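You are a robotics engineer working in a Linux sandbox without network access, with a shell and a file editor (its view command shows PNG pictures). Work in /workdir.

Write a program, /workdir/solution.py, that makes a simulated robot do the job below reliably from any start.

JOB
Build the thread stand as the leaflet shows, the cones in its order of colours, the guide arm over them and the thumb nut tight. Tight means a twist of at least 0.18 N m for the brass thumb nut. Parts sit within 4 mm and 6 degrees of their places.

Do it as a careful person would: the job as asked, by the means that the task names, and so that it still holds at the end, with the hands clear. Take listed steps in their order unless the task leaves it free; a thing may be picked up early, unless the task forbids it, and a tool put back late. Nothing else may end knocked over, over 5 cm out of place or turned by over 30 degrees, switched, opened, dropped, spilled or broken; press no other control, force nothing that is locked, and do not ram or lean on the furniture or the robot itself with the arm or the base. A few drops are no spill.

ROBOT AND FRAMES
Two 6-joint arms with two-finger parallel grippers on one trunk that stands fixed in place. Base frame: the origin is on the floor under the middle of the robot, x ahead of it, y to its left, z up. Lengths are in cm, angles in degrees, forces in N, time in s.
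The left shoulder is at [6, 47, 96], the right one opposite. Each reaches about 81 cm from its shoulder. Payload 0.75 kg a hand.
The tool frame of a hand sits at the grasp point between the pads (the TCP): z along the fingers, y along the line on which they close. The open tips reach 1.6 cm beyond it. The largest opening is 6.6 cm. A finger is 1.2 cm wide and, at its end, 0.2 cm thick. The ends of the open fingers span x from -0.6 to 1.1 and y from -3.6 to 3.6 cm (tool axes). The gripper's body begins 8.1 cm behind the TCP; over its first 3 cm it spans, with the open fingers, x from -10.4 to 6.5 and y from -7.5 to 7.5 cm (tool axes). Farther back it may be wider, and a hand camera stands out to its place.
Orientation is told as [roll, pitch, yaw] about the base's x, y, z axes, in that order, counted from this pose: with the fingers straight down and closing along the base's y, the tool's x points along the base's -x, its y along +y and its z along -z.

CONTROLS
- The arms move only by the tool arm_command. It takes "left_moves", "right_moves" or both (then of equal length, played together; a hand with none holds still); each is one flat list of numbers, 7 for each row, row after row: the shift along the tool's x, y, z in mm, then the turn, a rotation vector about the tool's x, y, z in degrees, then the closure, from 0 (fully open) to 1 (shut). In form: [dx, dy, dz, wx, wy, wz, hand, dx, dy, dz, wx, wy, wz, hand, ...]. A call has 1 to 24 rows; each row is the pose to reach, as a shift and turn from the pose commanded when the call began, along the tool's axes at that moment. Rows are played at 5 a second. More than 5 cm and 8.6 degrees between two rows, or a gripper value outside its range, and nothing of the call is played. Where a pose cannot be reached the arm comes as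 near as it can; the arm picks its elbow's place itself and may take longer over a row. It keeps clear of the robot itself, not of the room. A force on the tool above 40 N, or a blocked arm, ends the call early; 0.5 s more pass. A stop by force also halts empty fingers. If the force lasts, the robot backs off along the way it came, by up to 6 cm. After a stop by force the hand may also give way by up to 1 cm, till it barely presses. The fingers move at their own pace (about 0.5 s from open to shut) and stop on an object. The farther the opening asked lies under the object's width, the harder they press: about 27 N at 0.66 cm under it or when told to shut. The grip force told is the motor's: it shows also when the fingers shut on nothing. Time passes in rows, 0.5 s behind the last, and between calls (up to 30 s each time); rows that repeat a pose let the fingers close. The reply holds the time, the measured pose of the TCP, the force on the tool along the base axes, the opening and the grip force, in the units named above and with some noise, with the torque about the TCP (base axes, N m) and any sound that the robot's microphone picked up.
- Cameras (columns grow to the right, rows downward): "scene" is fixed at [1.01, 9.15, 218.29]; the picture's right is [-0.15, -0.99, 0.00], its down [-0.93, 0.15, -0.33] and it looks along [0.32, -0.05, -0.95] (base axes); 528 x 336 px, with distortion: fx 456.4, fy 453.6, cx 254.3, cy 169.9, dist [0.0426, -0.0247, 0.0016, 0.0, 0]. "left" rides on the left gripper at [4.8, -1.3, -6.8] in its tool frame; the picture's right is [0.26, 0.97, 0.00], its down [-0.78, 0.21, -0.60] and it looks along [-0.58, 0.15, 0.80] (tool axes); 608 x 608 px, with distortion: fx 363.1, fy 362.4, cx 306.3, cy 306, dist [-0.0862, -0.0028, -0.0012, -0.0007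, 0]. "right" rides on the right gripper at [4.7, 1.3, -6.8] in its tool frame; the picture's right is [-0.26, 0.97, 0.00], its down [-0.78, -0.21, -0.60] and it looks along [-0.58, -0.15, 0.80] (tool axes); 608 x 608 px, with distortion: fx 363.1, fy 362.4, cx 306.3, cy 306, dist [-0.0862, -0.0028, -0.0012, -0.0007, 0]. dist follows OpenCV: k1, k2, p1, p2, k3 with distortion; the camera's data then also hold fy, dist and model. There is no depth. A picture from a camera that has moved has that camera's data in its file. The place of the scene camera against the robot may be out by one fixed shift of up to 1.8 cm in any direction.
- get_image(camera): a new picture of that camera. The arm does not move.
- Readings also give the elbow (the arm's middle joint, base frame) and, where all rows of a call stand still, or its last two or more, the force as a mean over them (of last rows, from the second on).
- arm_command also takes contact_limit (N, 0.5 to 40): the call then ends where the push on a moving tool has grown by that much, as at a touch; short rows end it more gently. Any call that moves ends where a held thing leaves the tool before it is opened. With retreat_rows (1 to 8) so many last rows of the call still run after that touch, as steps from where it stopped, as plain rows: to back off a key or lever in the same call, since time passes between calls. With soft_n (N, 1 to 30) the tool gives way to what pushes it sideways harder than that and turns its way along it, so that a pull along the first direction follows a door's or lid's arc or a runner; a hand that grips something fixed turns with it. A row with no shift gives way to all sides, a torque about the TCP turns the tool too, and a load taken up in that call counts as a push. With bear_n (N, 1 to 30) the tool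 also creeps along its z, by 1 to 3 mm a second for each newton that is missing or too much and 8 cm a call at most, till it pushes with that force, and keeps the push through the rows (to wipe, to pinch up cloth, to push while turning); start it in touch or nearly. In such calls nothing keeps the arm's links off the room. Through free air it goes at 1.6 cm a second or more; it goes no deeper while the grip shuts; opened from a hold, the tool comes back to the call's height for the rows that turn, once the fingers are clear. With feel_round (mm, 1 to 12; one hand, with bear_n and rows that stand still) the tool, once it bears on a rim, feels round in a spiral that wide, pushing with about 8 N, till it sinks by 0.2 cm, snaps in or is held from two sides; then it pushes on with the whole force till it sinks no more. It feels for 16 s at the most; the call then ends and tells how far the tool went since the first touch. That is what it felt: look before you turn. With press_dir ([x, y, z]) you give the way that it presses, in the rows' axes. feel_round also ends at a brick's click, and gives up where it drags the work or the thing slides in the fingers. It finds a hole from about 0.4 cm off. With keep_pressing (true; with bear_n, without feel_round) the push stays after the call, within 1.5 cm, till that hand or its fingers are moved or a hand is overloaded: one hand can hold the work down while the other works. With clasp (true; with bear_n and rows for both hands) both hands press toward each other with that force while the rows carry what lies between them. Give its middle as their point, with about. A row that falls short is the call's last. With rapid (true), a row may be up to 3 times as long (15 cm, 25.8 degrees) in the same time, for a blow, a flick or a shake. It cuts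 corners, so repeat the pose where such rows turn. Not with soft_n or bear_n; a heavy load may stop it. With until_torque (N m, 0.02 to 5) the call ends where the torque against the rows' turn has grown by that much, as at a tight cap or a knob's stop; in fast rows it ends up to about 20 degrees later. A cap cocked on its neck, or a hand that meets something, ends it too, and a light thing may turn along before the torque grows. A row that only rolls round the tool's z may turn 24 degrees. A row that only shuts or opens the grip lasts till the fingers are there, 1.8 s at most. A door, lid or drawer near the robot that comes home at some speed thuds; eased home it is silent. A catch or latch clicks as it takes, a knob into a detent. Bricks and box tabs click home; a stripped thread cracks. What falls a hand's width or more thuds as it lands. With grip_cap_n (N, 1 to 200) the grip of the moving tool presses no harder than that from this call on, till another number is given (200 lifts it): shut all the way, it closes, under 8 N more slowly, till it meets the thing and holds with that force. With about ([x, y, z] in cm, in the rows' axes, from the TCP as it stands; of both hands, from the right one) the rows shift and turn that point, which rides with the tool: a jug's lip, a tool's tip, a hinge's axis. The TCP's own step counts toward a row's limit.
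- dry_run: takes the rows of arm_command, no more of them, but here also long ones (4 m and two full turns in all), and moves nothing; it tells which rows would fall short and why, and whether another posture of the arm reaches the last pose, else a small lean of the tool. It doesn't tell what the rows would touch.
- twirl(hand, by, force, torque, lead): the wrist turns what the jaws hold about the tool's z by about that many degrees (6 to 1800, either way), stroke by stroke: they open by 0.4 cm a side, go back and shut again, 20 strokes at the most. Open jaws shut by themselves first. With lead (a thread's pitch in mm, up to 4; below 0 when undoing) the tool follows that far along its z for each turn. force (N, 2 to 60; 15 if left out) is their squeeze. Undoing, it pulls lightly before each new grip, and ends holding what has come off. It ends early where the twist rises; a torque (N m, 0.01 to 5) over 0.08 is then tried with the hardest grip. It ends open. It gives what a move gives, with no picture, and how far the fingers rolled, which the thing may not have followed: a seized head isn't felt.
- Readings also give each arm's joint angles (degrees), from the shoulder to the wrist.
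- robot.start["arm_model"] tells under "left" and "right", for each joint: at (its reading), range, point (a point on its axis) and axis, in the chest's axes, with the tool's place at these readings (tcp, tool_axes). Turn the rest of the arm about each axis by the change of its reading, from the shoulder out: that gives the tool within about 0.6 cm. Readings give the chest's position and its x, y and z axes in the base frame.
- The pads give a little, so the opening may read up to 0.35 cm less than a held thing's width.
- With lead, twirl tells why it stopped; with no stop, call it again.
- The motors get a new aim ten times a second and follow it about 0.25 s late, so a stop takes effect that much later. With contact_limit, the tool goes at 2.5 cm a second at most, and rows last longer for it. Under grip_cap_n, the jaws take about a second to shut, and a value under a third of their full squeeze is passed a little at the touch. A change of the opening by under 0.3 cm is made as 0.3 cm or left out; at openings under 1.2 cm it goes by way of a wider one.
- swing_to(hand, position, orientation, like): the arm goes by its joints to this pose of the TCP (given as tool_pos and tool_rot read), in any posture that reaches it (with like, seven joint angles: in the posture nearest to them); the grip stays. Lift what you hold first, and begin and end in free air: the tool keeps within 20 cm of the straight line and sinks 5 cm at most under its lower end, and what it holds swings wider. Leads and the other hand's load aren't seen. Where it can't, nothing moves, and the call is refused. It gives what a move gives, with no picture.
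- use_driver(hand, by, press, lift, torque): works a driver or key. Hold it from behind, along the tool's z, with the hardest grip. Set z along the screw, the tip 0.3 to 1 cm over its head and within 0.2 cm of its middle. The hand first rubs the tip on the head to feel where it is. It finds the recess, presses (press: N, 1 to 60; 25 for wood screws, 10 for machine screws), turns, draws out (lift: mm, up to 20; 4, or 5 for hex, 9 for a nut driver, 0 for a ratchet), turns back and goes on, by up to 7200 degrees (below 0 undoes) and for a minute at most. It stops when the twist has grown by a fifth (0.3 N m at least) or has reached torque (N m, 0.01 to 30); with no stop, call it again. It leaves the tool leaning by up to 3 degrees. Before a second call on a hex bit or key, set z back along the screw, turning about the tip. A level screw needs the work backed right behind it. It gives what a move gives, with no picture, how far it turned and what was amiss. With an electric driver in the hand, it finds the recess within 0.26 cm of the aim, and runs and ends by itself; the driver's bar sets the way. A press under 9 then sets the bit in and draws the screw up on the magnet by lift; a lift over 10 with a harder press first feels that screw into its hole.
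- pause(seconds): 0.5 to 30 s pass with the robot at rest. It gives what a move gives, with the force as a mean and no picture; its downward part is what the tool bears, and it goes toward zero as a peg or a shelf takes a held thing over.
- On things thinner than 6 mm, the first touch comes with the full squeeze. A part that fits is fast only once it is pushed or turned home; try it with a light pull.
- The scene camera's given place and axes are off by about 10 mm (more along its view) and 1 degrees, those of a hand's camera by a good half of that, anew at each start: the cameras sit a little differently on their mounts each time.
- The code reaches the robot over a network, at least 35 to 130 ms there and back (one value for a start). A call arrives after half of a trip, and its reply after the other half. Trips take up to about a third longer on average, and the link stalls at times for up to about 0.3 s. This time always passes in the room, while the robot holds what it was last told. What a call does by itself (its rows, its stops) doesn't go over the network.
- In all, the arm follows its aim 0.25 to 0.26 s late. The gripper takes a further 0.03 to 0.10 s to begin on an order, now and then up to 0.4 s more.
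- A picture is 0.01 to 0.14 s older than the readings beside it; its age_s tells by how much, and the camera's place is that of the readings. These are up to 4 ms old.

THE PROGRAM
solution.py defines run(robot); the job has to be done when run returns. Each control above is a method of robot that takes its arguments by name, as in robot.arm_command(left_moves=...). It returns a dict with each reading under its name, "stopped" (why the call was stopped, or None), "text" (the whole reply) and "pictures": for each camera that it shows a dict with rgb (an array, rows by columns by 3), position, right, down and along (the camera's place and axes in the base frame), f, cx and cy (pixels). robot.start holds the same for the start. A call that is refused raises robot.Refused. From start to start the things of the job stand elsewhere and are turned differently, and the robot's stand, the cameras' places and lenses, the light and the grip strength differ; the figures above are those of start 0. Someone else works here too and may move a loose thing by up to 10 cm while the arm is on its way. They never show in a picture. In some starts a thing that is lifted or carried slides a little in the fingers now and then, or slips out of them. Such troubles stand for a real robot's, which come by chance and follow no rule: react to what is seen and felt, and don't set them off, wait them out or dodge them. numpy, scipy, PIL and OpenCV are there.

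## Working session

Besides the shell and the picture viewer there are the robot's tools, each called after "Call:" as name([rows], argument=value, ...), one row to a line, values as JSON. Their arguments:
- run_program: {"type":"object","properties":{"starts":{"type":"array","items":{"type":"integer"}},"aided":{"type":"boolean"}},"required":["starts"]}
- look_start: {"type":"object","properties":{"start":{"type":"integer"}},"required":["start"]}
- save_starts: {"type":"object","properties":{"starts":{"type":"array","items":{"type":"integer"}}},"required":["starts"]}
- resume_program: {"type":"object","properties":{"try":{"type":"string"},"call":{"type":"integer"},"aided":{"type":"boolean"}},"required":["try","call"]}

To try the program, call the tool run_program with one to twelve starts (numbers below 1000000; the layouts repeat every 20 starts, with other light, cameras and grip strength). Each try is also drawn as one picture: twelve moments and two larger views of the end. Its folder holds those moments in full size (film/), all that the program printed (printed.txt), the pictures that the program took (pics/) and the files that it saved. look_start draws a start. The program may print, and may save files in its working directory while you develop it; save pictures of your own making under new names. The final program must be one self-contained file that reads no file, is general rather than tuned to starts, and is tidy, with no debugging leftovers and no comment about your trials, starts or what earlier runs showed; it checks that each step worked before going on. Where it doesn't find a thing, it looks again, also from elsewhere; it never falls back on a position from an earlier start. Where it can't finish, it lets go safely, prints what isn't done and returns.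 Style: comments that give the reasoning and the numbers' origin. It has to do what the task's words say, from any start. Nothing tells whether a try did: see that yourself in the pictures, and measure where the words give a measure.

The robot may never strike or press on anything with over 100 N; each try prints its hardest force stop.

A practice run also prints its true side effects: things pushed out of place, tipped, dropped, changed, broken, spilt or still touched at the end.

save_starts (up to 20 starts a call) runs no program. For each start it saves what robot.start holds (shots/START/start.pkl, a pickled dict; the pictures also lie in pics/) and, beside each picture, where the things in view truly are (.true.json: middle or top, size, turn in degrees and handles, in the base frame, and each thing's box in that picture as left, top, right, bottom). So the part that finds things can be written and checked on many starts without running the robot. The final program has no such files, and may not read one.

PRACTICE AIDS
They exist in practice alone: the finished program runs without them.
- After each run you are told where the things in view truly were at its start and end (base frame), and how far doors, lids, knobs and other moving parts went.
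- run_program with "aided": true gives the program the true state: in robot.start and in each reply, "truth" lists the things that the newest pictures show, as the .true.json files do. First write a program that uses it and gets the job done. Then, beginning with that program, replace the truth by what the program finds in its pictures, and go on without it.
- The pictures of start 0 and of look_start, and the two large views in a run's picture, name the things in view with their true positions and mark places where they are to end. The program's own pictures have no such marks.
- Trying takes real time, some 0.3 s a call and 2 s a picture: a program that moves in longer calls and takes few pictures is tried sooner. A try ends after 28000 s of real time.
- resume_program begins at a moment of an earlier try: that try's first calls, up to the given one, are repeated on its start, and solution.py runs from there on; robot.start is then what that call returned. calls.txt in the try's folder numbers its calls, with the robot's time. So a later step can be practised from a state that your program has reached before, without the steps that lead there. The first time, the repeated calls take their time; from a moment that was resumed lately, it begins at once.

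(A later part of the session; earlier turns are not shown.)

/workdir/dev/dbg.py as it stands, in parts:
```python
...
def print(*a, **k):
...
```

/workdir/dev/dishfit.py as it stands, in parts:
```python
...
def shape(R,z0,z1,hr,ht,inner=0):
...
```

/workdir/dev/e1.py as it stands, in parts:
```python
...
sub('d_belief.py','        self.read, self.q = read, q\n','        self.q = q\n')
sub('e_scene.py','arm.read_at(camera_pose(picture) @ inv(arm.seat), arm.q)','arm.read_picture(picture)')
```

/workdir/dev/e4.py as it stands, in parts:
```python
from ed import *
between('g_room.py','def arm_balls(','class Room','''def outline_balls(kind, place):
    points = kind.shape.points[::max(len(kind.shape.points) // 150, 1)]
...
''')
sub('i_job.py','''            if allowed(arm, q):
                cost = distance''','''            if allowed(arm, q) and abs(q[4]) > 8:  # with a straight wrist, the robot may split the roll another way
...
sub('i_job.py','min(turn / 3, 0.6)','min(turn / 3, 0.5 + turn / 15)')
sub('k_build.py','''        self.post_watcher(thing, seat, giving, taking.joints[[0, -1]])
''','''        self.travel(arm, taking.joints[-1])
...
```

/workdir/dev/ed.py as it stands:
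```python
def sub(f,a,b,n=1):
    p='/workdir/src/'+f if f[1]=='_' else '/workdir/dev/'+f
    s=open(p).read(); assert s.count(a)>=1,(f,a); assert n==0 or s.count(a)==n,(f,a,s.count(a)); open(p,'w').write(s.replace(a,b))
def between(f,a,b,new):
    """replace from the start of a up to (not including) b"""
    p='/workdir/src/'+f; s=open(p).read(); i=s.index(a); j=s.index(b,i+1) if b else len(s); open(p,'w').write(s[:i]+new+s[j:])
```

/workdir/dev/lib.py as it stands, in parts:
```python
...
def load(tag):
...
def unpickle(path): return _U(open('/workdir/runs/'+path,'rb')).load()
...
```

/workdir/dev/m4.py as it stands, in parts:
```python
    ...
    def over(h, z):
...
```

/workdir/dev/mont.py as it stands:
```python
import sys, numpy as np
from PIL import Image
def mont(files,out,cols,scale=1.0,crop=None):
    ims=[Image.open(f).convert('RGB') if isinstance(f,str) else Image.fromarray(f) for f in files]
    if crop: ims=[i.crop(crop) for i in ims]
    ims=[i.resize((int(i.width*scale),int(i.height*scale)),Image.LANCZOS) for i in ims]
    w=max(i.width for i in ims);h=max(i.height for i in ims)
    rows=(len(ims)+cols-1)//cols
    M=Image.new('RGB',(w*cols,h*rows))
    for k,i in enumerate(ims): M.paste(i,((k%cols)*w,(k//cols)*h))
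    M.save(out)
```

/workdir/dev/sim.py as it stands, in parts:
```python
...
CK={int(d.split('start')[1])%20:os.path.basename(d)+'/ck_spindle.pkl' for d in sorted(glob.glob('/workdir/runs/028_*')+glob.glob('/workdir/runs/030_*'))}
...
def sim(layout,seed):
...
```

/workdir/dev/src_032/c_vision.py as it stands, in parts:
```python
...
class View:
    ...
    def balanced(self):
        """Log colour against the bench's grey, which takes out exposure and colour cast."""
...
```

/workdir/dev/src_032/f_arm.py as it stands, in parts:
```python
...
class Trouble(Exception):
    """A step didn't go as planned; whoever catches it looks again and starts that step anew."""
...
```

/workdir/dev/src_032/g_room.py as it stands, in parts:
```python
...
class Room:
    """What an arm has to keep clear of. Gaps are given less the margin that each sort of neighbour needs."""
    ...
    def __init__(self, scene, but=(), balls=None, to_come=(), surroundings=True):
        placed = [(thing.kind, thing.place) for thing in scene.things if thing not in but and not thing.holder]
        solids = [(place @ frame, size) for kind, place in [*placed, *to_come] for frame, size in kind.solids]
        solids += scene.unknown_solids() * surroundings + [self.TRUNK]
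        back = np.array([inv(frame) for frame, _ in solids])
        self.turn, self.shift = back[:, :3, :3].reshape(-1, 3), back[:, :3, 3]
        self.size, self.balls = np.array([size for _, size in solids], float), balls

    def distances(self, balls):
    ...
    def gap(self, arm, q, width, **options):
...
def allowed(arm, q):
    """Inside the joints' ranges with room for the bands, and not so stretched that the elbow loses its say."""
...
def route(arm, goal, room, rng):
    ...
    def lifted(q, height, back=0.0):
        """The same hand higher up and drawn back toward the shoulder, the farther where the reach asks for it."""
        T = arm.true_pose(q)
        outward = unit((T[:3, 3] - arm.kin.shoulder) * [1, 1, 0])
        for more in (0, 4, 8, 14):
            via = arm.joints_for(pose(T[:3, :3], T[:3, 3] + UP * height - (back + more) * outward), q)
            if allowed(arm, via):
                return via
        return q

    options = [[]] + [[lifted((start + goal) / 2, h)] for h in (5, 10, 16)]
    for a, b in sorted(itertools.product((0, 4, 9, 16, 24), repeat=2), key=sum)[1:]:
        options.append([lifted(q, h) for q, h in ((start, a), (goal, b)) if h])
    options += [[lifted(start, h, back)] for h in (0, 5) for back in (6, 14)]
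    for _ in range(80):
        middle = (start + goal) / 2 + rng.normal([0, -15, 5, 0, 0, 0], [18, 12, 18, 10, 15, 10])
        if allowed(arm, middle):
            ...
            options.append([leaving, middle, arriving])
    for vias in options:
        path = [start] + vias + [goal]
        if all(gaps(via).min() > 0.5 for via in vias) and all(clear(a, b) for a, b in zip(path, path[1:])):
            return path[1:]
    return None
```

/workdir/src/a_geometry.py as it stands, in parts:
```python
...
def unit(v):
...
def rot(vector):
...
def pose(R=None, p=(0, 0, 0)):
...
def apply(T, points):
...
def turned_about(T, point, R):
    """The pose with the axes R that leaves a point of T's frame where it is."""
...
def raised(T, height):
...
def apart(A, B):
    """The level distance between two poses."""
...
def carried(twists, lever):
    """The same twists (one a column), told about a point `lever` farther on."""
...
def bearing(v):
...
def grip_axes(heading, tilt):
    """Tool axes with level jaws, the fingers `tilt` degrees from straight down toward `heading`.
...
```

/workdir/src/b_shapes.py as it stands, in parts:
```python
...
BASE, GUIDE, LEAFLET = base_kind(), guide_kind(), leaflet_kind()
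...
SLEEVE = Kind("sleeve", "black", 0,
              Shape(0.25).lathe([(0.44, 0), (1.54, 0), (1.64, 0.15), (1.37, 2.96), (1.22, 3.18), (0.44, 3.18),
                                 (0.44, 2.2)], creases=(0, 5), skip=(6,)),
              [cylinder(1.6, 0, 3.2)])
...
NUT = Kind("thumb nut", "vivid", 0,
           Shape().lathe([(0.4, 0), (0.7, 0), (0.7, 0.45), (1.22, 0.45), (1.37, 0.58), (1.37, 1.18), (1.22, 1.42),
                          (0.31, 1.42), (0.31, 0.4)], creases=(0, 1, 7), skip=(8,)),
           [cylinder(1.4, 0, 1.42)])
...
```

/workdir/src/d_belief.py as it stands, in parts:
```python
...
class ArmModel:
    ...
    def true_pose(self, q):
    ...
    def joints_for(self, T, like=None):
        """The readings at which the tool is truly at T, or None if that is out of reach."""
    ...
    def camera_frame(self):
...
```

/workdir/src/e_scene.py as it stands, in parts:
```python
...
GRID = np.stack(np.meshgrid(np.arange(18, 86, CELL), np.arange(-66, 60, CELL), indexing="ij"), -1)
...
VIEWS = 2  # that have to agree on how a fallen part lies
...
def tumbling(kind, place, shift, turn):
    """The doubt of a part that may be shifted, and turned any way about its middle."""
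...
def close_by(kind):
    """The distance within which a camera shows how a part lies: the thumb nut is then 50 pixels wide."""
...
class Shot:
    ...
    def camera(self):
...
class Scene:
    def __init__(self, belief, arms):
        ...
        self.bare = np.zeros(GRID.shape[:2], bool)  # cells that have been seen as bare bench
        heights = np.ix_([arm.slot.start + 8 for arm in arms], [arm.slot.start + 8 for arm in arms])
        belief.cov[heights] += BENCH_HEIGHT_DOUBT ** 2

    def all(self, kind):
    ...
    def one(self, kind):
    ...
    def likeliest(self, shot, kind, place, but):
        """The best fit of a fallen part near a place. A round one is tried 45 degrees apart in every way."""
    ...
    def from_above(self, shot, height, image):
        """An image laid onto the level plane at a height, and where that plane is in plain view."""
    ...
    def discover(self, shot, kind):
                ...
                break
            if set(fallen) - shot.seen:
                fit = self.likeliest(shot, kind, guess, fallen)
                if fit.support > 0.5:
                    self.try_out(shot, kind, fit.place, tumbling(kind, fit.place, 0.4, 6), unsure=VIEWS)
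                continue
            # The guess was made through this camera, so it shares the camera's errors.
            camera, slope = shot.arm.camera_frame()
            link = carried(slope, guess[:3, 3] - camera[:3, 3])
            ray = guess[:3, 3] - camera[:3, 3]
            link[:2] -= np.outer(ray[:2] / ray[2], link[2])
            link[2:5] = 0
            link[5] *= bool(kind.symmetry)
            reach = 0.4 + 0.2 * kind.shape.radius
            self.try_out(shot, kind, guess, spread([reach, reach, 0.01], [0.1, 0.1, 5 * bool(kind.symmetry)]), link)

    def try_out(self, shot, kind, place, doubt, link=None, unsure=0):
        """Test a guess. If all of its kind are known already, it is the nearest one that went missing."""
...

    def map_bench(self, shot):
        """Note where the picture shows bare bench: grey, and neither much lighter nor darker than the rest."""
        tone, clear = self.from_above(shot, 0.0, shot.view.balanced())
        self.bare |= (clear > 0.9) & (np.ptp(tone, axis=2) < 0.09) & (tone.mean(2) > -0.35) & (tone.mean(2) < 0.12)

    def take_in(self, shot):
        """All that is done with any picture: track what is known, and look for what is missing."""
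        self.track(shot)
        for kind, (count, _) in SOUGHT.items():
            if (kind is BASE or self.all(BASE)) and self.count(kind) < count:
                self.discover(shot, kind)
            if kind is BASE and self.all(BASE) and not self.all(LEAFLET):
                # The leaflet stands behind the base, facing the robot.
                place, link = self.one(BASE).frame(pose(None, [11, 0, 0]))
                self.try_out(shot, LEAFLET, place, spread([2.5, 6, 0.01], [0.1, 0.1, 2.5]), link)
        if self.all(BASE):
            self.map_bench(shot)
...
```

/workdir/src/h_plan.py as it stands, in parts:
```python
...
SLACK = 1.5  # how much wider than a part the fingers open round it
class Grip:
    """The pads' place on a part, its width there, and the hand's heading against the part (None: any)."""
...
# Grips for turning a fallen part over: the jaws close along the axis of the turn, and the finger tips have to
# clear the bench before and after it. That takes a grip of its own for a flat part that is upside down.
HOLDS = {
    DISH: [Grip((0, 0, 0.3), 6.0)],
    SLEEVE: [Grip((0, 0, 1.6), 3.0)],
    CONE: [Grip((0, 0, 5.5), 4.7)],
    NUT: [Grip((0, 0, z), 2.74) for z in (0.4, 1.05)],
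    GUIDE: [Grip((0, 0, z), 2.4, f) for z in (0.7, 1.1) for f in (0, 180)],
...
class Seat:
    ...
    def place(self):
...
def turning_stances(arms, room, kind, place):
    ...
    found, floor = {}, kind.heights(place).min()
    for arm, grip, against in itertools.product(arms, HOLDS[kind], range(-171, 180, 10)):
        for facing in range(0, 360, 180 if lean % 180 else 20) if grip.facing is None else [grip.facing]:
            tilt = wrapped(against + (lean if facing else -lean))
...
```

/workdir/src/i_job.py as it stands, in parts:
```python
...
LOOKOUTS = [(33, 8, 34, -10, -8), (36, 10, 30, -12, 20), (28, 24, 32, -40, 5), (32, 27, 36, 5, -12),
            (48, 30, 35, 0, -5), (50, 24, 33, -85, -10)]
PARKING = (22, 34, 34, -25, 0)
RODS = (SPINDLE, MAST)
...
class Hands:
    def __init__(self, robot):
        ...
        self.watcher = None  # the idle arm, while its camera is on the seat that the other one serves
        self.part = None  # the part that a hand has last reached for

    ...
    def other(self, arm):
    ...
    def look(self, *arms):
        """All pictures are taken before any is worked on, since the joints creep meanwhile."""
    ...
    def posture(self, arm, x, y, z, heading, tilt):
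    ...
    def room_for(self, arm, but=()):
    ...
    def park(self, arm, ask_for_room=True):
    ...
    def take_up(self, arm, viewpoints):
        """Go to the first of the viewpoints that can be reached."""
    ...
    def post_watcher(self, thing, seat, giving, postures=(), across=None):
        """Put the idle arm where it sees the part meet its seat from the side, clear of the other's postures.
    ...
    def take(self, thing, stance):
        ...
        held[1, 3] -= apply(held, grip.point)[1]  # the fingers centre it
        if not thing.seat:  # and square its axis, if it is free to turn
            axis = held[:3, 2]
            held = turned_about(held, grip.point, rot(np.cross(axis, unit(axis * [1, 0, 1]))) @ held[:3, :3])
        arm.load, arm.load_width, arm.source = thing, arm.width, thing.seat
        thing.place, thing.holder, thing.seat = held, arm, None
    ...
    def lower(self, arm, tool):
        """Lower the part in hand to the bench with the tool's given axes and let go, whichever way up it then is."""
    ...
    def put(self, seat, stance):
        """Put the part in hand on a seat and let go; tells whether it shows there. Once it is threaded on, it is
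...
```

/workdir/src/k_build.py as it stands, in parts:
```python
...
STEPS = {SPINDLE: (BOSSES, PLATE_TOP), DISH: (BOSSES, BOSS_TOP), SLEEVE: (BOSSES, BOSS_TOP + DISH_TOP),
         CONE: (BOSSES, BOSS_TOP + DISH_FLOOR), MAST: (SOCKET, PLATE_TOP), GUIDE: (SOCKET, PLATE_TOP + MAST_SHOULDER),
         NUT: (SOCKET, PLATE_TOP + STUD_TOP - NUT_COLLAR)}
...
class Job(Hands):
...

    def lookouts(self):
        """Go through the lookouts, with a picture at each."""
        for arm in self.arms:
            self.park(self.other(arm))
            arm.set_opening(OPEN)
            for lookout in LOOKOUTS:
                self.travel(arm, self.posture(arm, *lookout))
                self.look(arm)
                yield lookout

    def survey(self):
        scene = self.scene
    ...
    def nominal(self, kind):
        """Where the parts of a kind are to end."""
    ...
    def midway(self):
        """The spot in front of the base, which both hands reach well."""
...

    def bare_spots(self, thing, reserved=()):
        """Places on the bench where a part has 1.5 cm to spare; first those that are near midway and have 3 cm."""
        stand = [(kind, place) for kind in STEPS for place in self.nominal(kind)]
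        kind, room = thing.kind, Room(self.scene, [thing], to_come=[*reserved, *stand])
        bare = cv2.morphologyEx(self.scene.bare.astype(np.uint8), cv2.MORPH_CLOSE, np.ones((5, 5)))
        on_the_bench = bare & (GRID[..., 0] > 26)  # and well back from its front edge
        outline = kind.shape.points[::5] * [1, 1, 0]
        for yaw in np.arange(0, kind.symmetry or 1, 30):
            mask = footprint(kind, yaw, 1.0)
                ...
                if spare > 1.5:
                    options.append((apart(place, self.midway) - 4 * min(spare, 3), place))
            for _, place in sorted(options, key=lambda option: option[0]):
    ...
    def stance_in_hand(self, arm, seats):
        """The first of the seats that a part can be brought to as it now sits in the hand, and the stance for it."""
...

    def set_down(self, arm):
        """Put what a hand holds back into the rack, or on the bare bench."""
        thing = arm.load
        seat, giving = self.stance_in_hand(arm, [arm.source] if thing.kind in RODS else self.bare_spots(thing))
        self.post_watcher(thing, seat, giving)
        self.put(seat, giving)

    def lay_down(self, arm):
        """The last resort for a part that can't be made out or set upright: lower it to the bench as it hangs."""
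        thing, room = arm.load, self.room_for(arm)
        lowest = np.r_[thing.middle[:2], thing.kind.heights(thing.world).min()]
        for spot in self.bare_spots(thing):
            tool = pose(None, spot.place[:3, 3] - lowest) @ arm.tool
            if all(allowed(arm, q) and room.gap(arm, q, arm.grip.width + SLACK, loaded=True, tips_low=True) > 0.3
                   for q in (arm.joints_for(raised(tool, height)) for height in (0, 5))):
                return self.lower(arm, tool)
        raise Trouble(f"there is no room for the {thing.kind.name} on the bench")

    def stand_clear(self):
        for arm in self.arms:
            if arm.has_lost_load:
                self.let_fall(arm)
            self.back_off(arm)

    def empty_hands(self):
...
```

View /workdir/v/a.png

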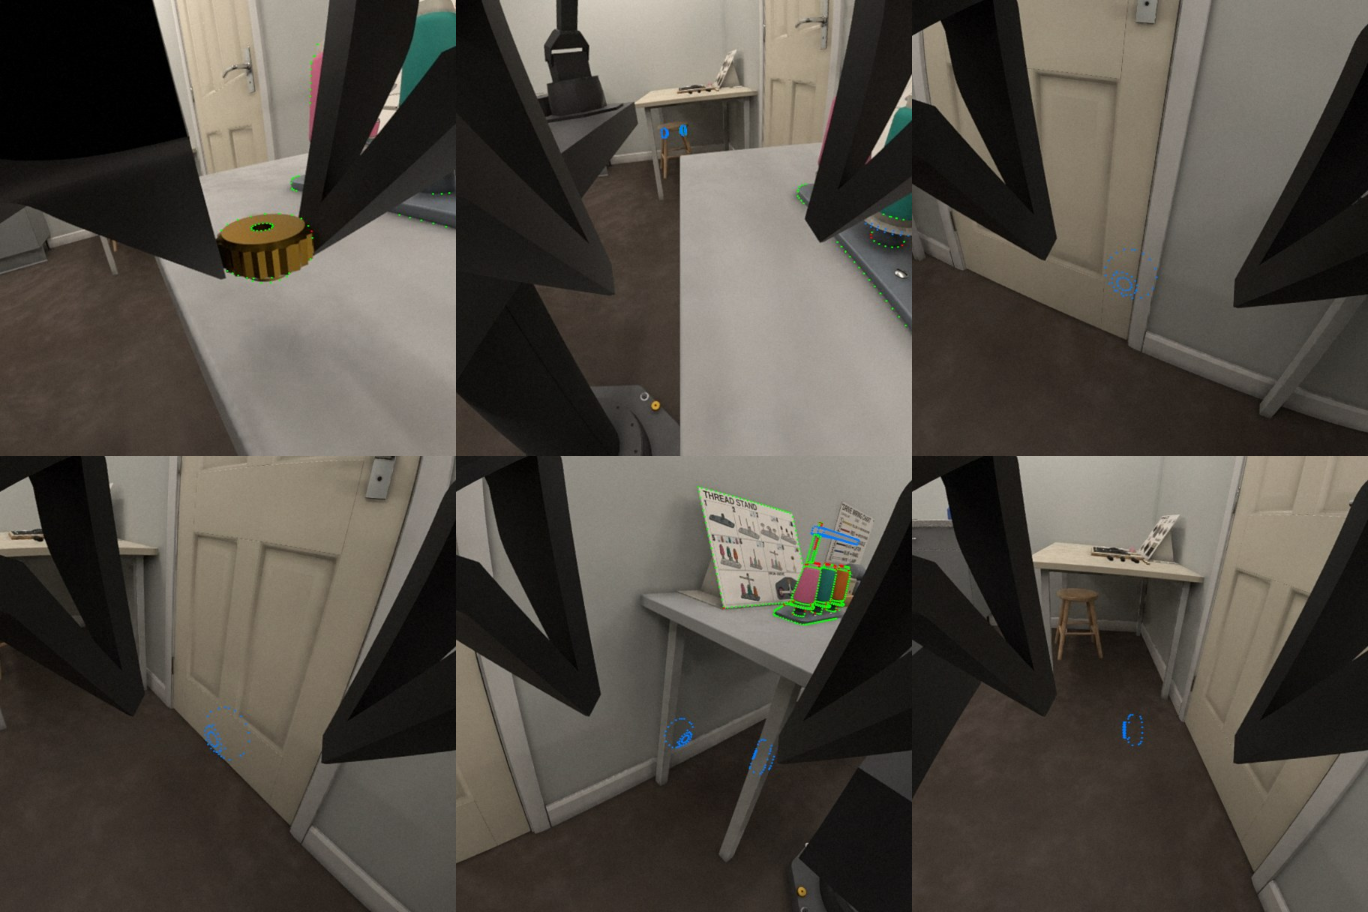

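```bash
cd /workdir/dev; cat > /tmp/t.py <<'EOF'
from lib import *
ims=[]
for r in ('033_start202','033_start201','033_start203','033_start207'):
    for ck in ('spindle','nut'):
        job,=unpickle(r+'/ck_%s.pkl'%ck); b=job.scene.bare; ims.append(np.pad((b[::-1,::-1]*255).astype(np.uint8),3,constant_values=128))
        rows=b[:,(abs(GRID[0,:,1])<25)].mean(1); print(r,ck,'front edge',GRID[np.argmax(rows>.6),0,0])
    for arm in job.arms:
        print(arm.side,[np.round(job.posture(arm,*l)[[2,4,5]]).astype(int).tolist() for l in LOOKOUTS+[PARKING]])
cv2.imwrite('/workdir/v/a.png',np.vstack([np.hstack(ims[:4]),np.hstack(ims[4:])]))
EOF
./py /tmp/t.py
```

```text
033_start202 spindle front edge 30.399999999999956
033_start202 nut front edge 29.999999999999957
left [[38, 117, 45], [79, 76, 47], [102, 85, 6], [82, 108, 39], [47, 113, 22], [22, 122, -58], [113, 97, 13]]
right [[43, 110, 41], [81, 71, 44], [104, 81, 3], [84, 103, 36], [52, 107, 18], [33, 113, -61], [114, 93, 11]]
033_start201 spindle front edge 25.199999999999974
033_start201 nut front edge 25.199999999999974
left [[40, 114, 48], [79, 74, 50], [103, 84, 9], [83, 106, 42], [49, 111, 25], [26, 119, -56], [114, 95, 16]]
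right [[42, 114, 48], [80, 74, 50], [103, 84, 10], [84, 106, 43], [51, 110, 25], [31, 117, -55], [114, 96, 17]]
033_start203 spindle front edge 34.79999999999994
033_start203 nut front edge 34.79999999999994
left [[40, 114, 46], [79, 74, 48], [102, 84, 8], [83, 106, 41], [48, 111, 23], [26, 119, -57], [113, 95, 15]]
right [[42, 112, 43], [80, 73, 45], [103, 83, 4], [84, 105, 37], [51, 109, 19], [31, 116, -60], [114, 95, 11]]
033_start207 spindle front edge 24.799999999999976
033_start207 nut front edge 24.799999999999976
left [[41, 114, 41], [80, 74, 43], [103, 84, 3], [83, 107, 36], [50, 111, 18], [29, 118, -62], [114, 96, 10]]
right [[40, 115, 45], [79, 75, 47], [102, 85, 6], [83, 108, 39], [49, 112, 21], [27, 120, -58], [113, 97, 14]]
```

View /workdir/v/a.png

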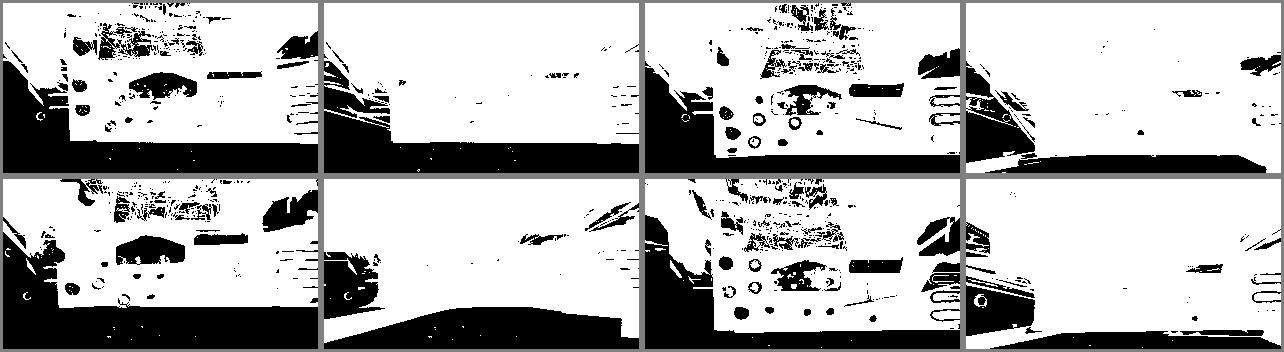

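```bash
cd /workdir/dev; cat > /tmp/e.py <<'EOF'
from ed import *
between('e_scene.py','''    def map_bench(self, shot):''','''    def take_in''','''    def map_bench(self, shot):
        """Note where the picture shows bare bench: grey, and neither much lighter nor darker than the rest.
        A ray that is flatter than 35 degrees may as well pass the bench and end on a grey wall."""
        tone, clear = self.from_above(shot, 0.0, shot.view.balanced())
        steep = np.linalg.norm(GRID - shot.camera[:2, 3], axis=2) < 1.4 * shot.camera[2, 3]
        grey = (np.ptp(tone, axis=2) < 0.09) & (tone.mean(2) > -0.35) & (tone.mean(2) < 0.12)
        self.bare |= (clear > 0.9) & steep & grey
        front = np.argmax(self.bare[:, np.abs(GRID[0, :, 1]) < 30].mean(1) > 0.5)
        end = np.argmax(self.bare[front:front + 30, ::-1].mean(0) > 0.5)
        self.corner = GRID[front, -1 - end]

    def inland(self, points):
        """How far points are inside the bench's front edge and left end. To the right it runs on out of reach."""
        return ((points[..., :2] - self.corner) * [1, -1]).min(-1)

''')
sub('e_scene.py','''        heights = np.ix_(''','''        self.corner = GRID[0, -1]  # the bench's front left one
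        heights = np.ix_(''')
sub('e_scene.py','''            if set(fallen) - shot.seen:
                fit = self.likeliest(shot, kind, guess, fallen)
                if fit.support > 0.5:
                    self.try_out(shot, kind, fit.place, tumbling(kind, fit.place, 0.4, 6), unsure=VIEWS)
                continue
''','''            camera, slope = shot.arm.camera_frame()
            ray = guess[:3, 3] - camera[:3, 3]
            if set(fallen) - shot.seen:
                # With any attitude to choose from, something fits anywhere if it shows small enough.
                if self.inland(guess[:3, 3]) > -1 and np.linalg.norm(ray) < 3 * close_by(kind):
                    fit = self.likeliest(shot, kind, guess, fallen)
                    if fit.support > 0.5:
                        self.try_out(shot, kind, fit.place, tumbling(kind, fit.place, 0.4, 6), unsure=VIEWS)
                continue
''')
sub('e_scene.py','''            camera, slope = shot.arm.camera_frame()
            link = carried(slope, guess[:3, 3] - camera[:3, 3])
            ray = guess[:3, 3] - camera[:3, 3]
''','''            link = carried(slope, ray)
''')
sub('i_job.py','(50, 24, 33, -85, -10)]','(49, 25, 32, -85, -8)]')
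between('k_build.py','''    def lookouts(self):''','''    def survey''','''    def lookouts(self):
        """Go through the lookouts that can be reached, with a picture at each."""
        for arm in self.arms:
            self.park(self.other(arm))
            for lookout in LOOKOUTS:
                if self.take_up(arm, [self.posture(arm, *lookout)]):
                    self.look(arm)
                    yield lookout

''')
between('k_build.py','''    def bare_spots(self''','''        outline = kind.shape.points[::5]''','''    def bare_spots(self, thing, reserved=()):
        """Places on the bench where a part has 1.5 cm to spare; first those that are near midway, have 3 cm,
        and lie far enough from the edge for a part that slips there to stay on the bench."""
        stand = [(kind, place) for kind in STEPS for place in self.nominal(kind)]
        kind, room = thing.kind, Room(self.scene, [thing], to_come=[*reserved, *stand])
        bare = cv2.morphologyEx(self.scene.bare.astype(np.uint8), cv2.MORPH_CLOSE, np.ones((5, 5)))
        on_the_bench = bare & (self.scene.inland(GRID) > 0.5)
''')
sub('k_build.py','''                    options.append((apart(place, self.midway) - 4 * min(spare, 3), place))''','''                    brink = max(10 - self.scene.inland(cell), 0)
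                    options.append((apart(place, self.midway) - 4 * min(spare, 3) + 2 * brink, place))''')
sub('k_build.py','''        self.part = None''','''        self.part = None''') if 0 else None
between('k_build.py','''    def set_down(self, arm):''','''    def stand_clear''','''    def set_down(self, arm):
        """Put what a hand holds back into the rack, or on the bare bench."""
        thing = arm.load
        if arm.grip in HOLDS.get(thing.kind, ()):
            return self.lay_down(arm)
        seat, giving = self.stance_in_hand(arm, [arm.source] if thing.kind in RODS else self.bare_spots(thing))
        self.post_watcher(thing, seat, giving)
        self.put(seat, giving)

    def lay_down(self, arm):
        """The last resort for a part that can't be made out or set upright: lower it to the bench as it hangs,
        else with the fingers pointing down."""
        thing, room = arm.load, self.room_for(arm)
        down = grip_axes(bearing(self.midway[:3, 3] - arm.kin.shoulder), 10)
        for R, spot in itertools.product((arm.tool[:3, :3], down), self.bare_spots(thing)):
            hanging = pose(R) @ thing.place
            lowest = np.r_[apply(hanging, thing.kind.shape.centre)[:2], thing.kind.heights(hanging).min()]
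            tool = pose(R, spot.place[:3, 3] - lowest)
            if all(allowed(arm, q) and room.gap(arm, q, arm.grip.width + SLACK, loaded=True, tips_low=True) > 0.3
                   for q in (arm.joints_for(raised(tool, height)) for height in (0, 5))):
                return self.lower(arm, tool)
        raise Trouble(f"there is no room for the {thing.kind.name} on the bench")

''')
sub('h_plan.py','''# clear the bench before and after it. That takes a grip of its own for a flat part that is upside down.
''','''# clear the bench before and after it. That takes a grip of its own for a flat part that is upside down.
# A part that has rolled up against something is fetched away by its ends.
''')
sub('h_plan.py','''    SLEEVE: [Grip((0, 0, 1.6), 3.0)],''','''    SLEEVE: [Grip((0, 0, 1.6), 3.0)] + [Grip((0, 0, 1.6), 3.2, f) for f in (90, -90)],''')
sub('h_plan.py','''for z in (0.4, 1.05)],''','''for z in (0.4, 1.05)] + [Grip((0, 0, 0.71), 1.42, f) for f in (90, -90)],''')
sub('h_plan.py','''    for arm, grip, against in itertools.product(arms, HOLDS[kind], range(-171, 180, 10)):
''','''    holds = [grip for grip in HOLDS[kind] if lean == 90 or grip.facing not in (90, -90)]
    for arm, grip, against in itertools.product(arms, holds, range(-171, 180, 10)):
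''')
sub('i_job.py','''        if not thing.seat:  # and square its axis, if it is free to turn
            axis = held[:3, 2]
            held = turned_about(held, grip.point, rot(np.cross(axis, unit(axis * [1, 0, 1]))) @ held[:3, :3])
''','''        if not thing.seat:  # and square its axis with the pads, if it is free to turn
            axis = held[:3, 2]
            square = unit(axis * ([0, 1, 0] if abs(axis[1]) > 0.7 else [1, 0, 1]))
            held = turned_about(held, grip.point, rot(np.cross(axis, square)) @ held[:3, :3])
''')
sub('g_room.py','''        self.size, self.balls = np.array([size for _, size in solids], float), balls
''','''        self.size, self.balls, self.inland = np.array([size for _, size in solids], float), balls, scene.inland
''')
between('g_room.py','''    options = [[]] + [[lifted((start''','''    for a, b in sorted''','''    def exposure(vias):
        """The length of the hand's way. It counts more where a part that slips would fall far, or off the bench."""
        path = [start] + vias + [goal]
        spots = np.array([arm.true_pose(q)[:3, 3] for a, b in zip(path, path[1:]) for q in np.linspace(a, b, 5)])
        risk = 1 + spots[:, 2] / 20 + np.maximum(5 + spots[:, 2] / 2 - room.inland(spots), 0) / 3
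        return np.linalg.norm(np.diff(spots, axis=0), axis=1) @ (risk[1:] + risk[:-1]) / 2 + 5 * len(vias)

    options = [[]] + [[lifted(start + s * (goal - start), h)] for h in (5, 10, 16) for s in (0.5, 0.25, 0.75)]
''')
sub('g_room.py','''    for vias in options:
''','''    for vias in sorted(options, key=exposure) if arm.load else options:
''')
EOF
./py /tmp/e.py; cat >> lib.py <<'EOF'
def _corner(sc):
    front=np.argmax(sc.bare[:,np.abs(GRID[0,:,1])<30].mean(1)>.5); end=np.argmax(sc.bare[front:front+30,::-1].mean(0)>.5); return GRID[front,-1-end]
_unp=unpickle
def unpickle(path):
    o=_unp(path)
    if not hasattr(o[0].scene,'corner'): o[0].scene.corner=_corner(o[0].scene)
    return o
EOF
cat > /tmp/t.py <<'EOF'
from sim import *
for l in range(20):
    job,=unpickle(CK[l]); sys.stdout.write('%d %s\n'%(l,job.scene.corner-job.scene.one(BASE).place[:2,3]))
EOF
./py /tmp/t.py | tr '\n' ' '; cat routes.py | head -30
```

```text
0 [-20.24  36.94] 1 [-19.53  37.01] 2 [-19.48  38.22] 3 [-19.12  37.5 ] 4 [-20.56  36.25] 5 [-19.41  37.2 ] 6 [-19.68  36.59] 7 [-19.2   37.41] 8 [-19.51  36.91] 9 [-19.52  36.37] 10 [-19.47  37.59] 11 [-19.13  49.15] 12 [-19.63  36.1 ] 13 [-19.33  37.18] 14 [-19.42  37.24] 15 [-20.17  36.05] 16 [-20.5   36.78] 17 [-19.36  36.81] 18 [-19.61  36.8 ] 19 [-19.38  36.83] import pickle,sys,glob,re,numpy as np
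for d in sorted(glob.glob('/workdir/runs/03[03]_*')+glob.glob('/workdir/runs/028_*')):
    log=[l for l in pickle.load(open(d+'/log.pkl','rb')) if 'refused' not in l[2]]
    txt=open(d+'/dbg.txt').read()
    out=[]
    for m in re.finditer(r'PUT #(\d+)',txt):
        n=int(m.group(1)); t=list(re.finditer(r'TAKE #\d+ (\w+) .*?\] (\w+) tilt (\d+)',txt[:m.start()]))[-1]
        if t.group(1)[:4] not in sys.argv[1:]: continue
        side=t.group(2); P=[log[n][2][side+'_tool_pos']] if side+'_tool_pos' in log[n][2] else []
        k=n+1
        while log[k][0]!='get_image': P.append(log[k][2][side+'_tool_pos']); k+=1
        p0=[l[2][side+'_tool_pos'] for l in log[n-3:n+1] if side+'_tool_pos' in l[2]][-1]
        print(d[-12:],t.group(1),side[0],t.group(3),' '.join('(%.0f,%.0f,%.0f)'%(p[0],p[1],p[2]-74) for p in [p0]+P))
```

```bash
cd /workdir/dev; cat > sim3.py <<'EOF'
from sim import *
_route=lib.route; R=[]
def route2(arm,goal,room,rng):
    p=_route(arm,goal,room,rng)
    if p and arm.load:
        P=np.array([arm.true_pose(q)[:3,3] for a,b in zip([arm.q]+p,p) for q in np.linspace(a,b,6)]); i=room.inland(P)
        R.append((arm.load.kind.name,P[:,2].max(),i.min(),len(p)))
        if arm.load.kind in (NUT,GUIDE) : print(arm.load.kind.name[:3],' '.join('(%.0f,%.0f)'%(a,b) for a,b in zip(np.r_[i[0],i[5::6]],np.r_[P[0,2],P[5::6,2]])))
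    return p
lib.route=route2
for seed in range(int(sys.argv[1]),int(sys.argv[2])):
    for layout in list(map(int,sys.argv[3:])) or range(20): sim(layout,seed)
for k in STEPS:
    a=np.array([r[1:] for r in R if r[0]==k.name]); sys.stdout.write('%s n %d zmax %s inland %s legs %.1f\n'%(k.name,len(a),np.quantile(a[:,0],[.5,.9,1]),np.quantile(a[:,1],[0,.1,.5]),a[:,2].mean()))
EOF
(./py sim3.py 0 1 0 1 2 3 4 5 6 7 8 9 > /tmp/s1.txt 2>&1) & (./py sim3.py 0 1 10 11 12 13 14 15 16 17 18 19 > /tmp/s2.txt 2>&1); wait; cat /tmp/s1.txt /tmp/s2.txt | cut -c1-220
```

```text
Still running in the background as job /tmp/bash_jobs.1000/6bbb7cca5efd (pid 21628).
```

```bash
cat /tmp/s1.txt /tmp/s2.txt | cut -c1-200
```

```text
ok   L0 s0 takes 16 worst 2.0 cpu 59 | relay dish [40. -2.]; gui (12,5) (12,29) (20,27); thu (11,5) (11,21) (26,27)
ok   L1 s0 takes 15 worst 1.4 cpu 72 | gui (15,5) (15,21) (22,27); thu (8,5) (8,21) (22,31) (25,27)
ok   L2 s0 takes 15 worst 2.3 cpu 60 | gui (14,5) (13,12) (25,33) (19,30) (22,27); thu (7,5) (1,17) (25,35) (19,35) (25,27)
ok   L3 s0 takes 15 worst 2.9 cpu 57 | gui (12,5) (21,30) (19,27); thu (15,5) (23,25) (25,27)
ok   L4 s0 takes 15 worst 1.4 cpu 66 | gui (11,5) (11,11) (18,28) (18,31) (21,27); thu (7,5) (3,17) (24,34) (21,35) (26,27)
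ok   L5 s0 takes 16 worst 2.0 cpu 86 | relay thumb nut [35. -4.]; thu (26,5) (18,9) (10,4); gui (15,5) (15,14) (17,31) (19,27); thu (10,5) (10,21) (25,31) (25,27)
ok   L6 s0 takes 16 worst 1.9 cpu 74 | unwatched sleeve; relay guide arm [38. -4.]; no clear way for the right arm; trying again; gui (40,18) (36,29) (35,39) (3,12) (5,4); gui (2,5) (2,9) (20,31) (20,
ok   L7 s0 takes 16 worst 1.4 cpu 71 | relay dish [35.  2.]; gui (12,5) (12,21) (19,27); thu (4,5) (21,31) (25,27)
ok   L8 s0 takes 15 worst 2.0 cpu 54 | gui (10,5) (10,12) (24,27) (19,30) (19,27); thu (9,5) (4,17) (23,49) (22,30) (25,27)
ok   L9 s0 takes 15 worst 1.6 cpu 70 | gui (17,5) (17,18) (25,24) (19,29) (20,27); thu (5,5) (0,9) (17,25) (25,34) (25,27)
spindle n 30 zmax [14.93 23.81 23.83] inland [18.74 19.13 19.56] legs 1.4
dish n 32 zmax [17.22 19.84 30.66] inland [-3.38  4.83 11.06] legs 2.2
sleeve n 30 zmax [17.67 19.74 24.77] inland [-0.07  2.77  7.36] legs 2.3
cone n 30 zmax [23.6  29.41 30.97] inland [1.05 3.92 5.46] legs 2.7
mast n 10 zmax [29.11 34.26 36.98] inland [22.79 24.03 24.7 ] legs 1.8
guide arm n 11 zmax [30.34 32.83 38.91] inland [ 2.39  3.31 11.67] legs 3.1
thumb nut n 11 zmax [31.08 35.42 48.66] inland [0.08 0.83 8.3 ] legs 2.9
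ok   L10 s0 takes 15 worst 2.3 cpu 68 | gui (12,5) (9,7) (20,31) (17,33) (19,27); thu (34,5) (34,14) (23,31) (25,27)
ok   L11 s0 takes 15 worst 1.4 cpu 69 | gui (16,5) (14,19) (22,31) (22,28) (22,27); thu (6,5) (13,26) (25,27)
ok   L12 s0 takes 15 worst 2.7 cpu 62 | gui (4,5) (4,21) (20,27); thu (12,5) (10,7) (8,19) (22,35) (25,27)
ok   L13 s0 takes 15 worst 2.0 cpu 61 | gui (14,5) (14,10) (30,40) (19,29) (19,27); thu (6,5) (1,15) (5,7) (17,39) (25,27)
ok   L14 s0 takes 15 worst 2.3 cpu 67 | gui (16,5) (18,35) (19,27); thu (8,5) (13,26) (25,27)
ok   L15 s0 takes 15 worst 2.8 cpu 62 | gui (16,5) (16,21) (23,27); thu (6,5) (6,7) (15,25) (21,32) (26,27)
ok   L16 s0 takes 15 worst 2.2 cpu 60 | gui (16,5) (16,12) (25,28) (20,30) (20,27); thu (9,5) (5,9) (7,17) (26,34) (26,27)
ok   L17 s0 takes 15 worst 1.7 cpu 68 | gui (9,5) (9,21) (19,31) (19,27); thu (8,5) (13,26) (25,27)
ok   L18 s0 takes 15 worst 2.2 cpu 59 | gui (16,5) (16,6) (21,30) (20,29) (20,27); thu (10,5) (10,21) (23,31) (25,27)
ok   L19 s0 takes 15 worst 1.8 cpu 53 | gui (12,5) (19,25) (19,27); thu (6,5) (14,23) (25,27)
spindle n 30 zmax [14.97 23.82 23.85] inland [19.   19.06 19.53] legs 1.4
dish n 30 zmax [16.45 19.66 34.73] inland [ 0.14  3.47 12.53] legs 2.2
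sleeve n 30 zmax [15.89 19.73 39.58] inland [0.23 3.89 7.74] legs 2.2
cone n 30 zmax [23.64 28.93 30.79] inland [-1.23  2.52  6.13] legs 2.6
mast n 10 zmax [29.2  29.8  29.84] inland [24.22 24.46 24.65] legs 1.5
guide arm n 10 zmax [30.61 35.92 40.25] inland [ 3.91  8.85 14.19] legs 3.1
thumb nut n 10 zmax [31.07 35.78 38.78] inland [0.57 4.89 7.14] legs 3.0
```

```bash
cd /workdir/dev; cat > /tmp/e.py <<'EOF'
from ed import *
sub('g_room.py','''    def exposure(vias):''','''    def over(share, height):
        """The hand at a height over the straight line, a share of the way along it."""
        q = start + share * (goal - start)
        return arm.joints_for(pose(arm.true_pose(q)[:3, :3], [*(here + share * (there - here))[:2], height]), q)

    def exposure(vias):''')
sub('g_room.py','''    options = [[]] + [[lifted(start + s * (goal - start), h)] for h in (5, 10, 16) for s in (0.5, 0.25, 0.75)]
''','''    here, there = (arm.true_pose(q)[:3, 3] for q in (start, goal))
    options = [[]] + [[lifted((start + goal) / 2, h)] for h in (5, 10, 16)]
''')
sub('g_room.py','''    for vias in sorted(options, key=exposure) if arm.load else options:
''','''    if arm.load:  # it may also stay low for a part of the way, and rise only where it has to
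        for share, more in itertools.product((0.1, 0.2, 0.3, 0.45, 0.6, 0.8), (0, 2, 5, 10)):
            top = max(here[2], there[2]) + more
            low, high, on = over(share, here[2]), over(share, top), over((1 + share) / 2, top)
            options += [vias for vias in ([high], [low, high], [high, on], [low, high, on])
                        if all(allowed(arm, via) for via in vias)]
        options.sort(key=exposure)
    for vias in options:
''')
EOF
./py /tmp/e.py; (timeout 500 ./py sim3.py 0 1 2 4 8 9  > /tmp/s1.txt 2>&1) & (timeout 500 ./py sim3.py 0 1 12 13 16 6 > /tmp/s2.txt 2>&1); wait; cat /tmp/s1.txt /tmp/s2.txt | cut -c1-320
```

```text
ok   L2 s0 takes 15 worst 2.3 cpu 55 | gui (14,5) (13,12) (25,33) (19,30) (22,27); thu (7,5) (1,17) (25,35) (19,35) (25,27)
ok   L4 s0 takes 15 worst 1.4 cpu 73 | gui (11,5) (11,11) (18,28) (18,31) (21,27); thu (7,5) (3,17) (24,34) (21,35) (26,27)
ok   L8 s0 takes 15 worst 2.0 cpu 76 | gui (10,5) (10,12) (24,27) (19,30) (19,27); thu (9,5) (4,17) (23,49) (22,30) (25,27)
ok   L9 s0 takes 15 worst 1.6 cpu 75 | gui (17,5) (17,18) (25,24) (19,29) (20,27); thu (5,5) (0,9) (17,25) (25,34) (25,27)
spindle n 12 zmax [14.93 24.67 24.81] inland [19.22 19.42 19.63] legs 1.3
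dish n 12 zmax [15.23 19.94 30.66] inland [ 1.78  4.62 15.82] legs 2.3
sleeve n 12 zmax [15.73 15.93 25.6 ] inland [3.24 3.77 8.07] legs 2.1
cone n 12 zmax [22.95 25.9  27.02] inland [1.58 3.84 5.72] legs 2.4
mast n 4 zmax [29.05 29.12 29.14] inland [24.33 24.35 24.64] legs 1.8
guide arm n 4 zmax [30.57 32.22 32.83] inland [ 9.59  9.91 11.92] legs 4.0
thumb nut n 4 zmax [35.26 44.69 48.66] inland [0.08 0.31 1.72] legs 4.0
ok   L12 s0 takes 15 worst 2.7 cpu 67 | gui (4,5) (4,21) (20,27); thu (12,5) (10,7) (8,19) (22,35) (25,27)
ok   L13 s0 takes 15 worst 2.0 cpu 68 | gui (14,5) (15,32) (17,32) (19,27); thu (6,5) (1,15) (5,7) (17,39) (25,27)
ok   L16 s0 takes 15 worst 2.2 cpu 74 | gui (16,5) (18,32) (19,32) (20,27); thu (9,5) (5,9) (7,17) (26,34) (26,27)
ok   L6 s0 takes 16 worst 1.9 cpu 101 | unwatched sleeve; relay guide arm [38. -4.]; no clear way for the right arm; trying again; gui (40,18) (36,29) (35,39) (3,12) (5,4); gui (2,5) (13,27) (20,27); thu (13,5) (23,29) (25,27)
spindle n 12 zmax [14.97 24.36 24.78] inland [19.03 19.12 19.61] legs 1.4
dish n 12 zmax [15.05 16.73 17.72] inland [ 5.86  6.07 14.22] legs 2.0
sleeve n 12 zmax [15.71 20.37 20.89] inland [0.23 2.78 9.34] legs 2.7
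cone n 12 zmax [22.92 26.27 29.81] inland [2.61 4.93 6.07] legs 2.4
mast n 4 zmax [29.71 29.83 29.84] inland [24.65 24.69 24.88] legs 1.5
guide arm n 5 zmax [32.03 36.16 38.91] inland [2.39 2.76 3.91] legs 2.8
thumb nut n 4 zmax [34.48 37.78 38.78] inland [0.57 2.01 6.91] legs 3.5
```

```bash
cd /workdir; wc -l src/*.py; ls dev | head -100; cat dev/mk.sh
```

```text
   224 src/a_geometry.py
   224 src/b_shapes.py
   217 src/c_vision.py
   196 src/d_belief.py
   408 src/e_scene.py
   200 src/f_arm.py
   178 src/g_room.py
   166 src/h_plan.py
   345 src/i_job.py
   150 src/j_nut.py
   474 src/k_build.py
  2782 total
all.sh
ba.py
camfits.pkl
cams.pkl
clean_032.py
core.py
dbg.py
devlib.py
dims.json
dishfit.py
dr.py
e1.py
e2.py
e3.py
e4.py
ed.py
ent.py
ep.py
ev.py
fv.py
jl.py
lay.pkl
lay.py
lay2.py
lg.py
lib.py
load.py
m0.py
m1.py
m10.py
m11.py
m12.py
m2.py
m3.py
m4.py
m5.py
m6.py
m7.py
m8.py
m9.py
mk.sh
models.py
mont.py
ms.py
ns.py
nutlib.py
o1.txt
o2.txt
ov.py
pc.py
pl.py
plot.py
pm.py
pv.py
py
r1.py
r2.py
rerun.py
rests.py
routes.py
s1.py
s2.py
s3.py
s4.py
s5.py
s6.py
s7.py
shape.py
sim.py
sim2.py
sim3.py
slide.py
slide3.py
sm.sh
smoke.py
src_032
sv.py
t0.py
t1.py
t10.py
t2.py
t3.py
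t4.py
t5.py
t6.py
t7.py
t8.py
t9.py
things9.pkl
tw.py
x1.py
x2.py
#!/bin/bash
cat /workdir/src/*.py /workdir/dev/dbg.py /workdir/dev/$1.py > /workdir/solution.py; python -m py_compile /workdir/solution.py
```

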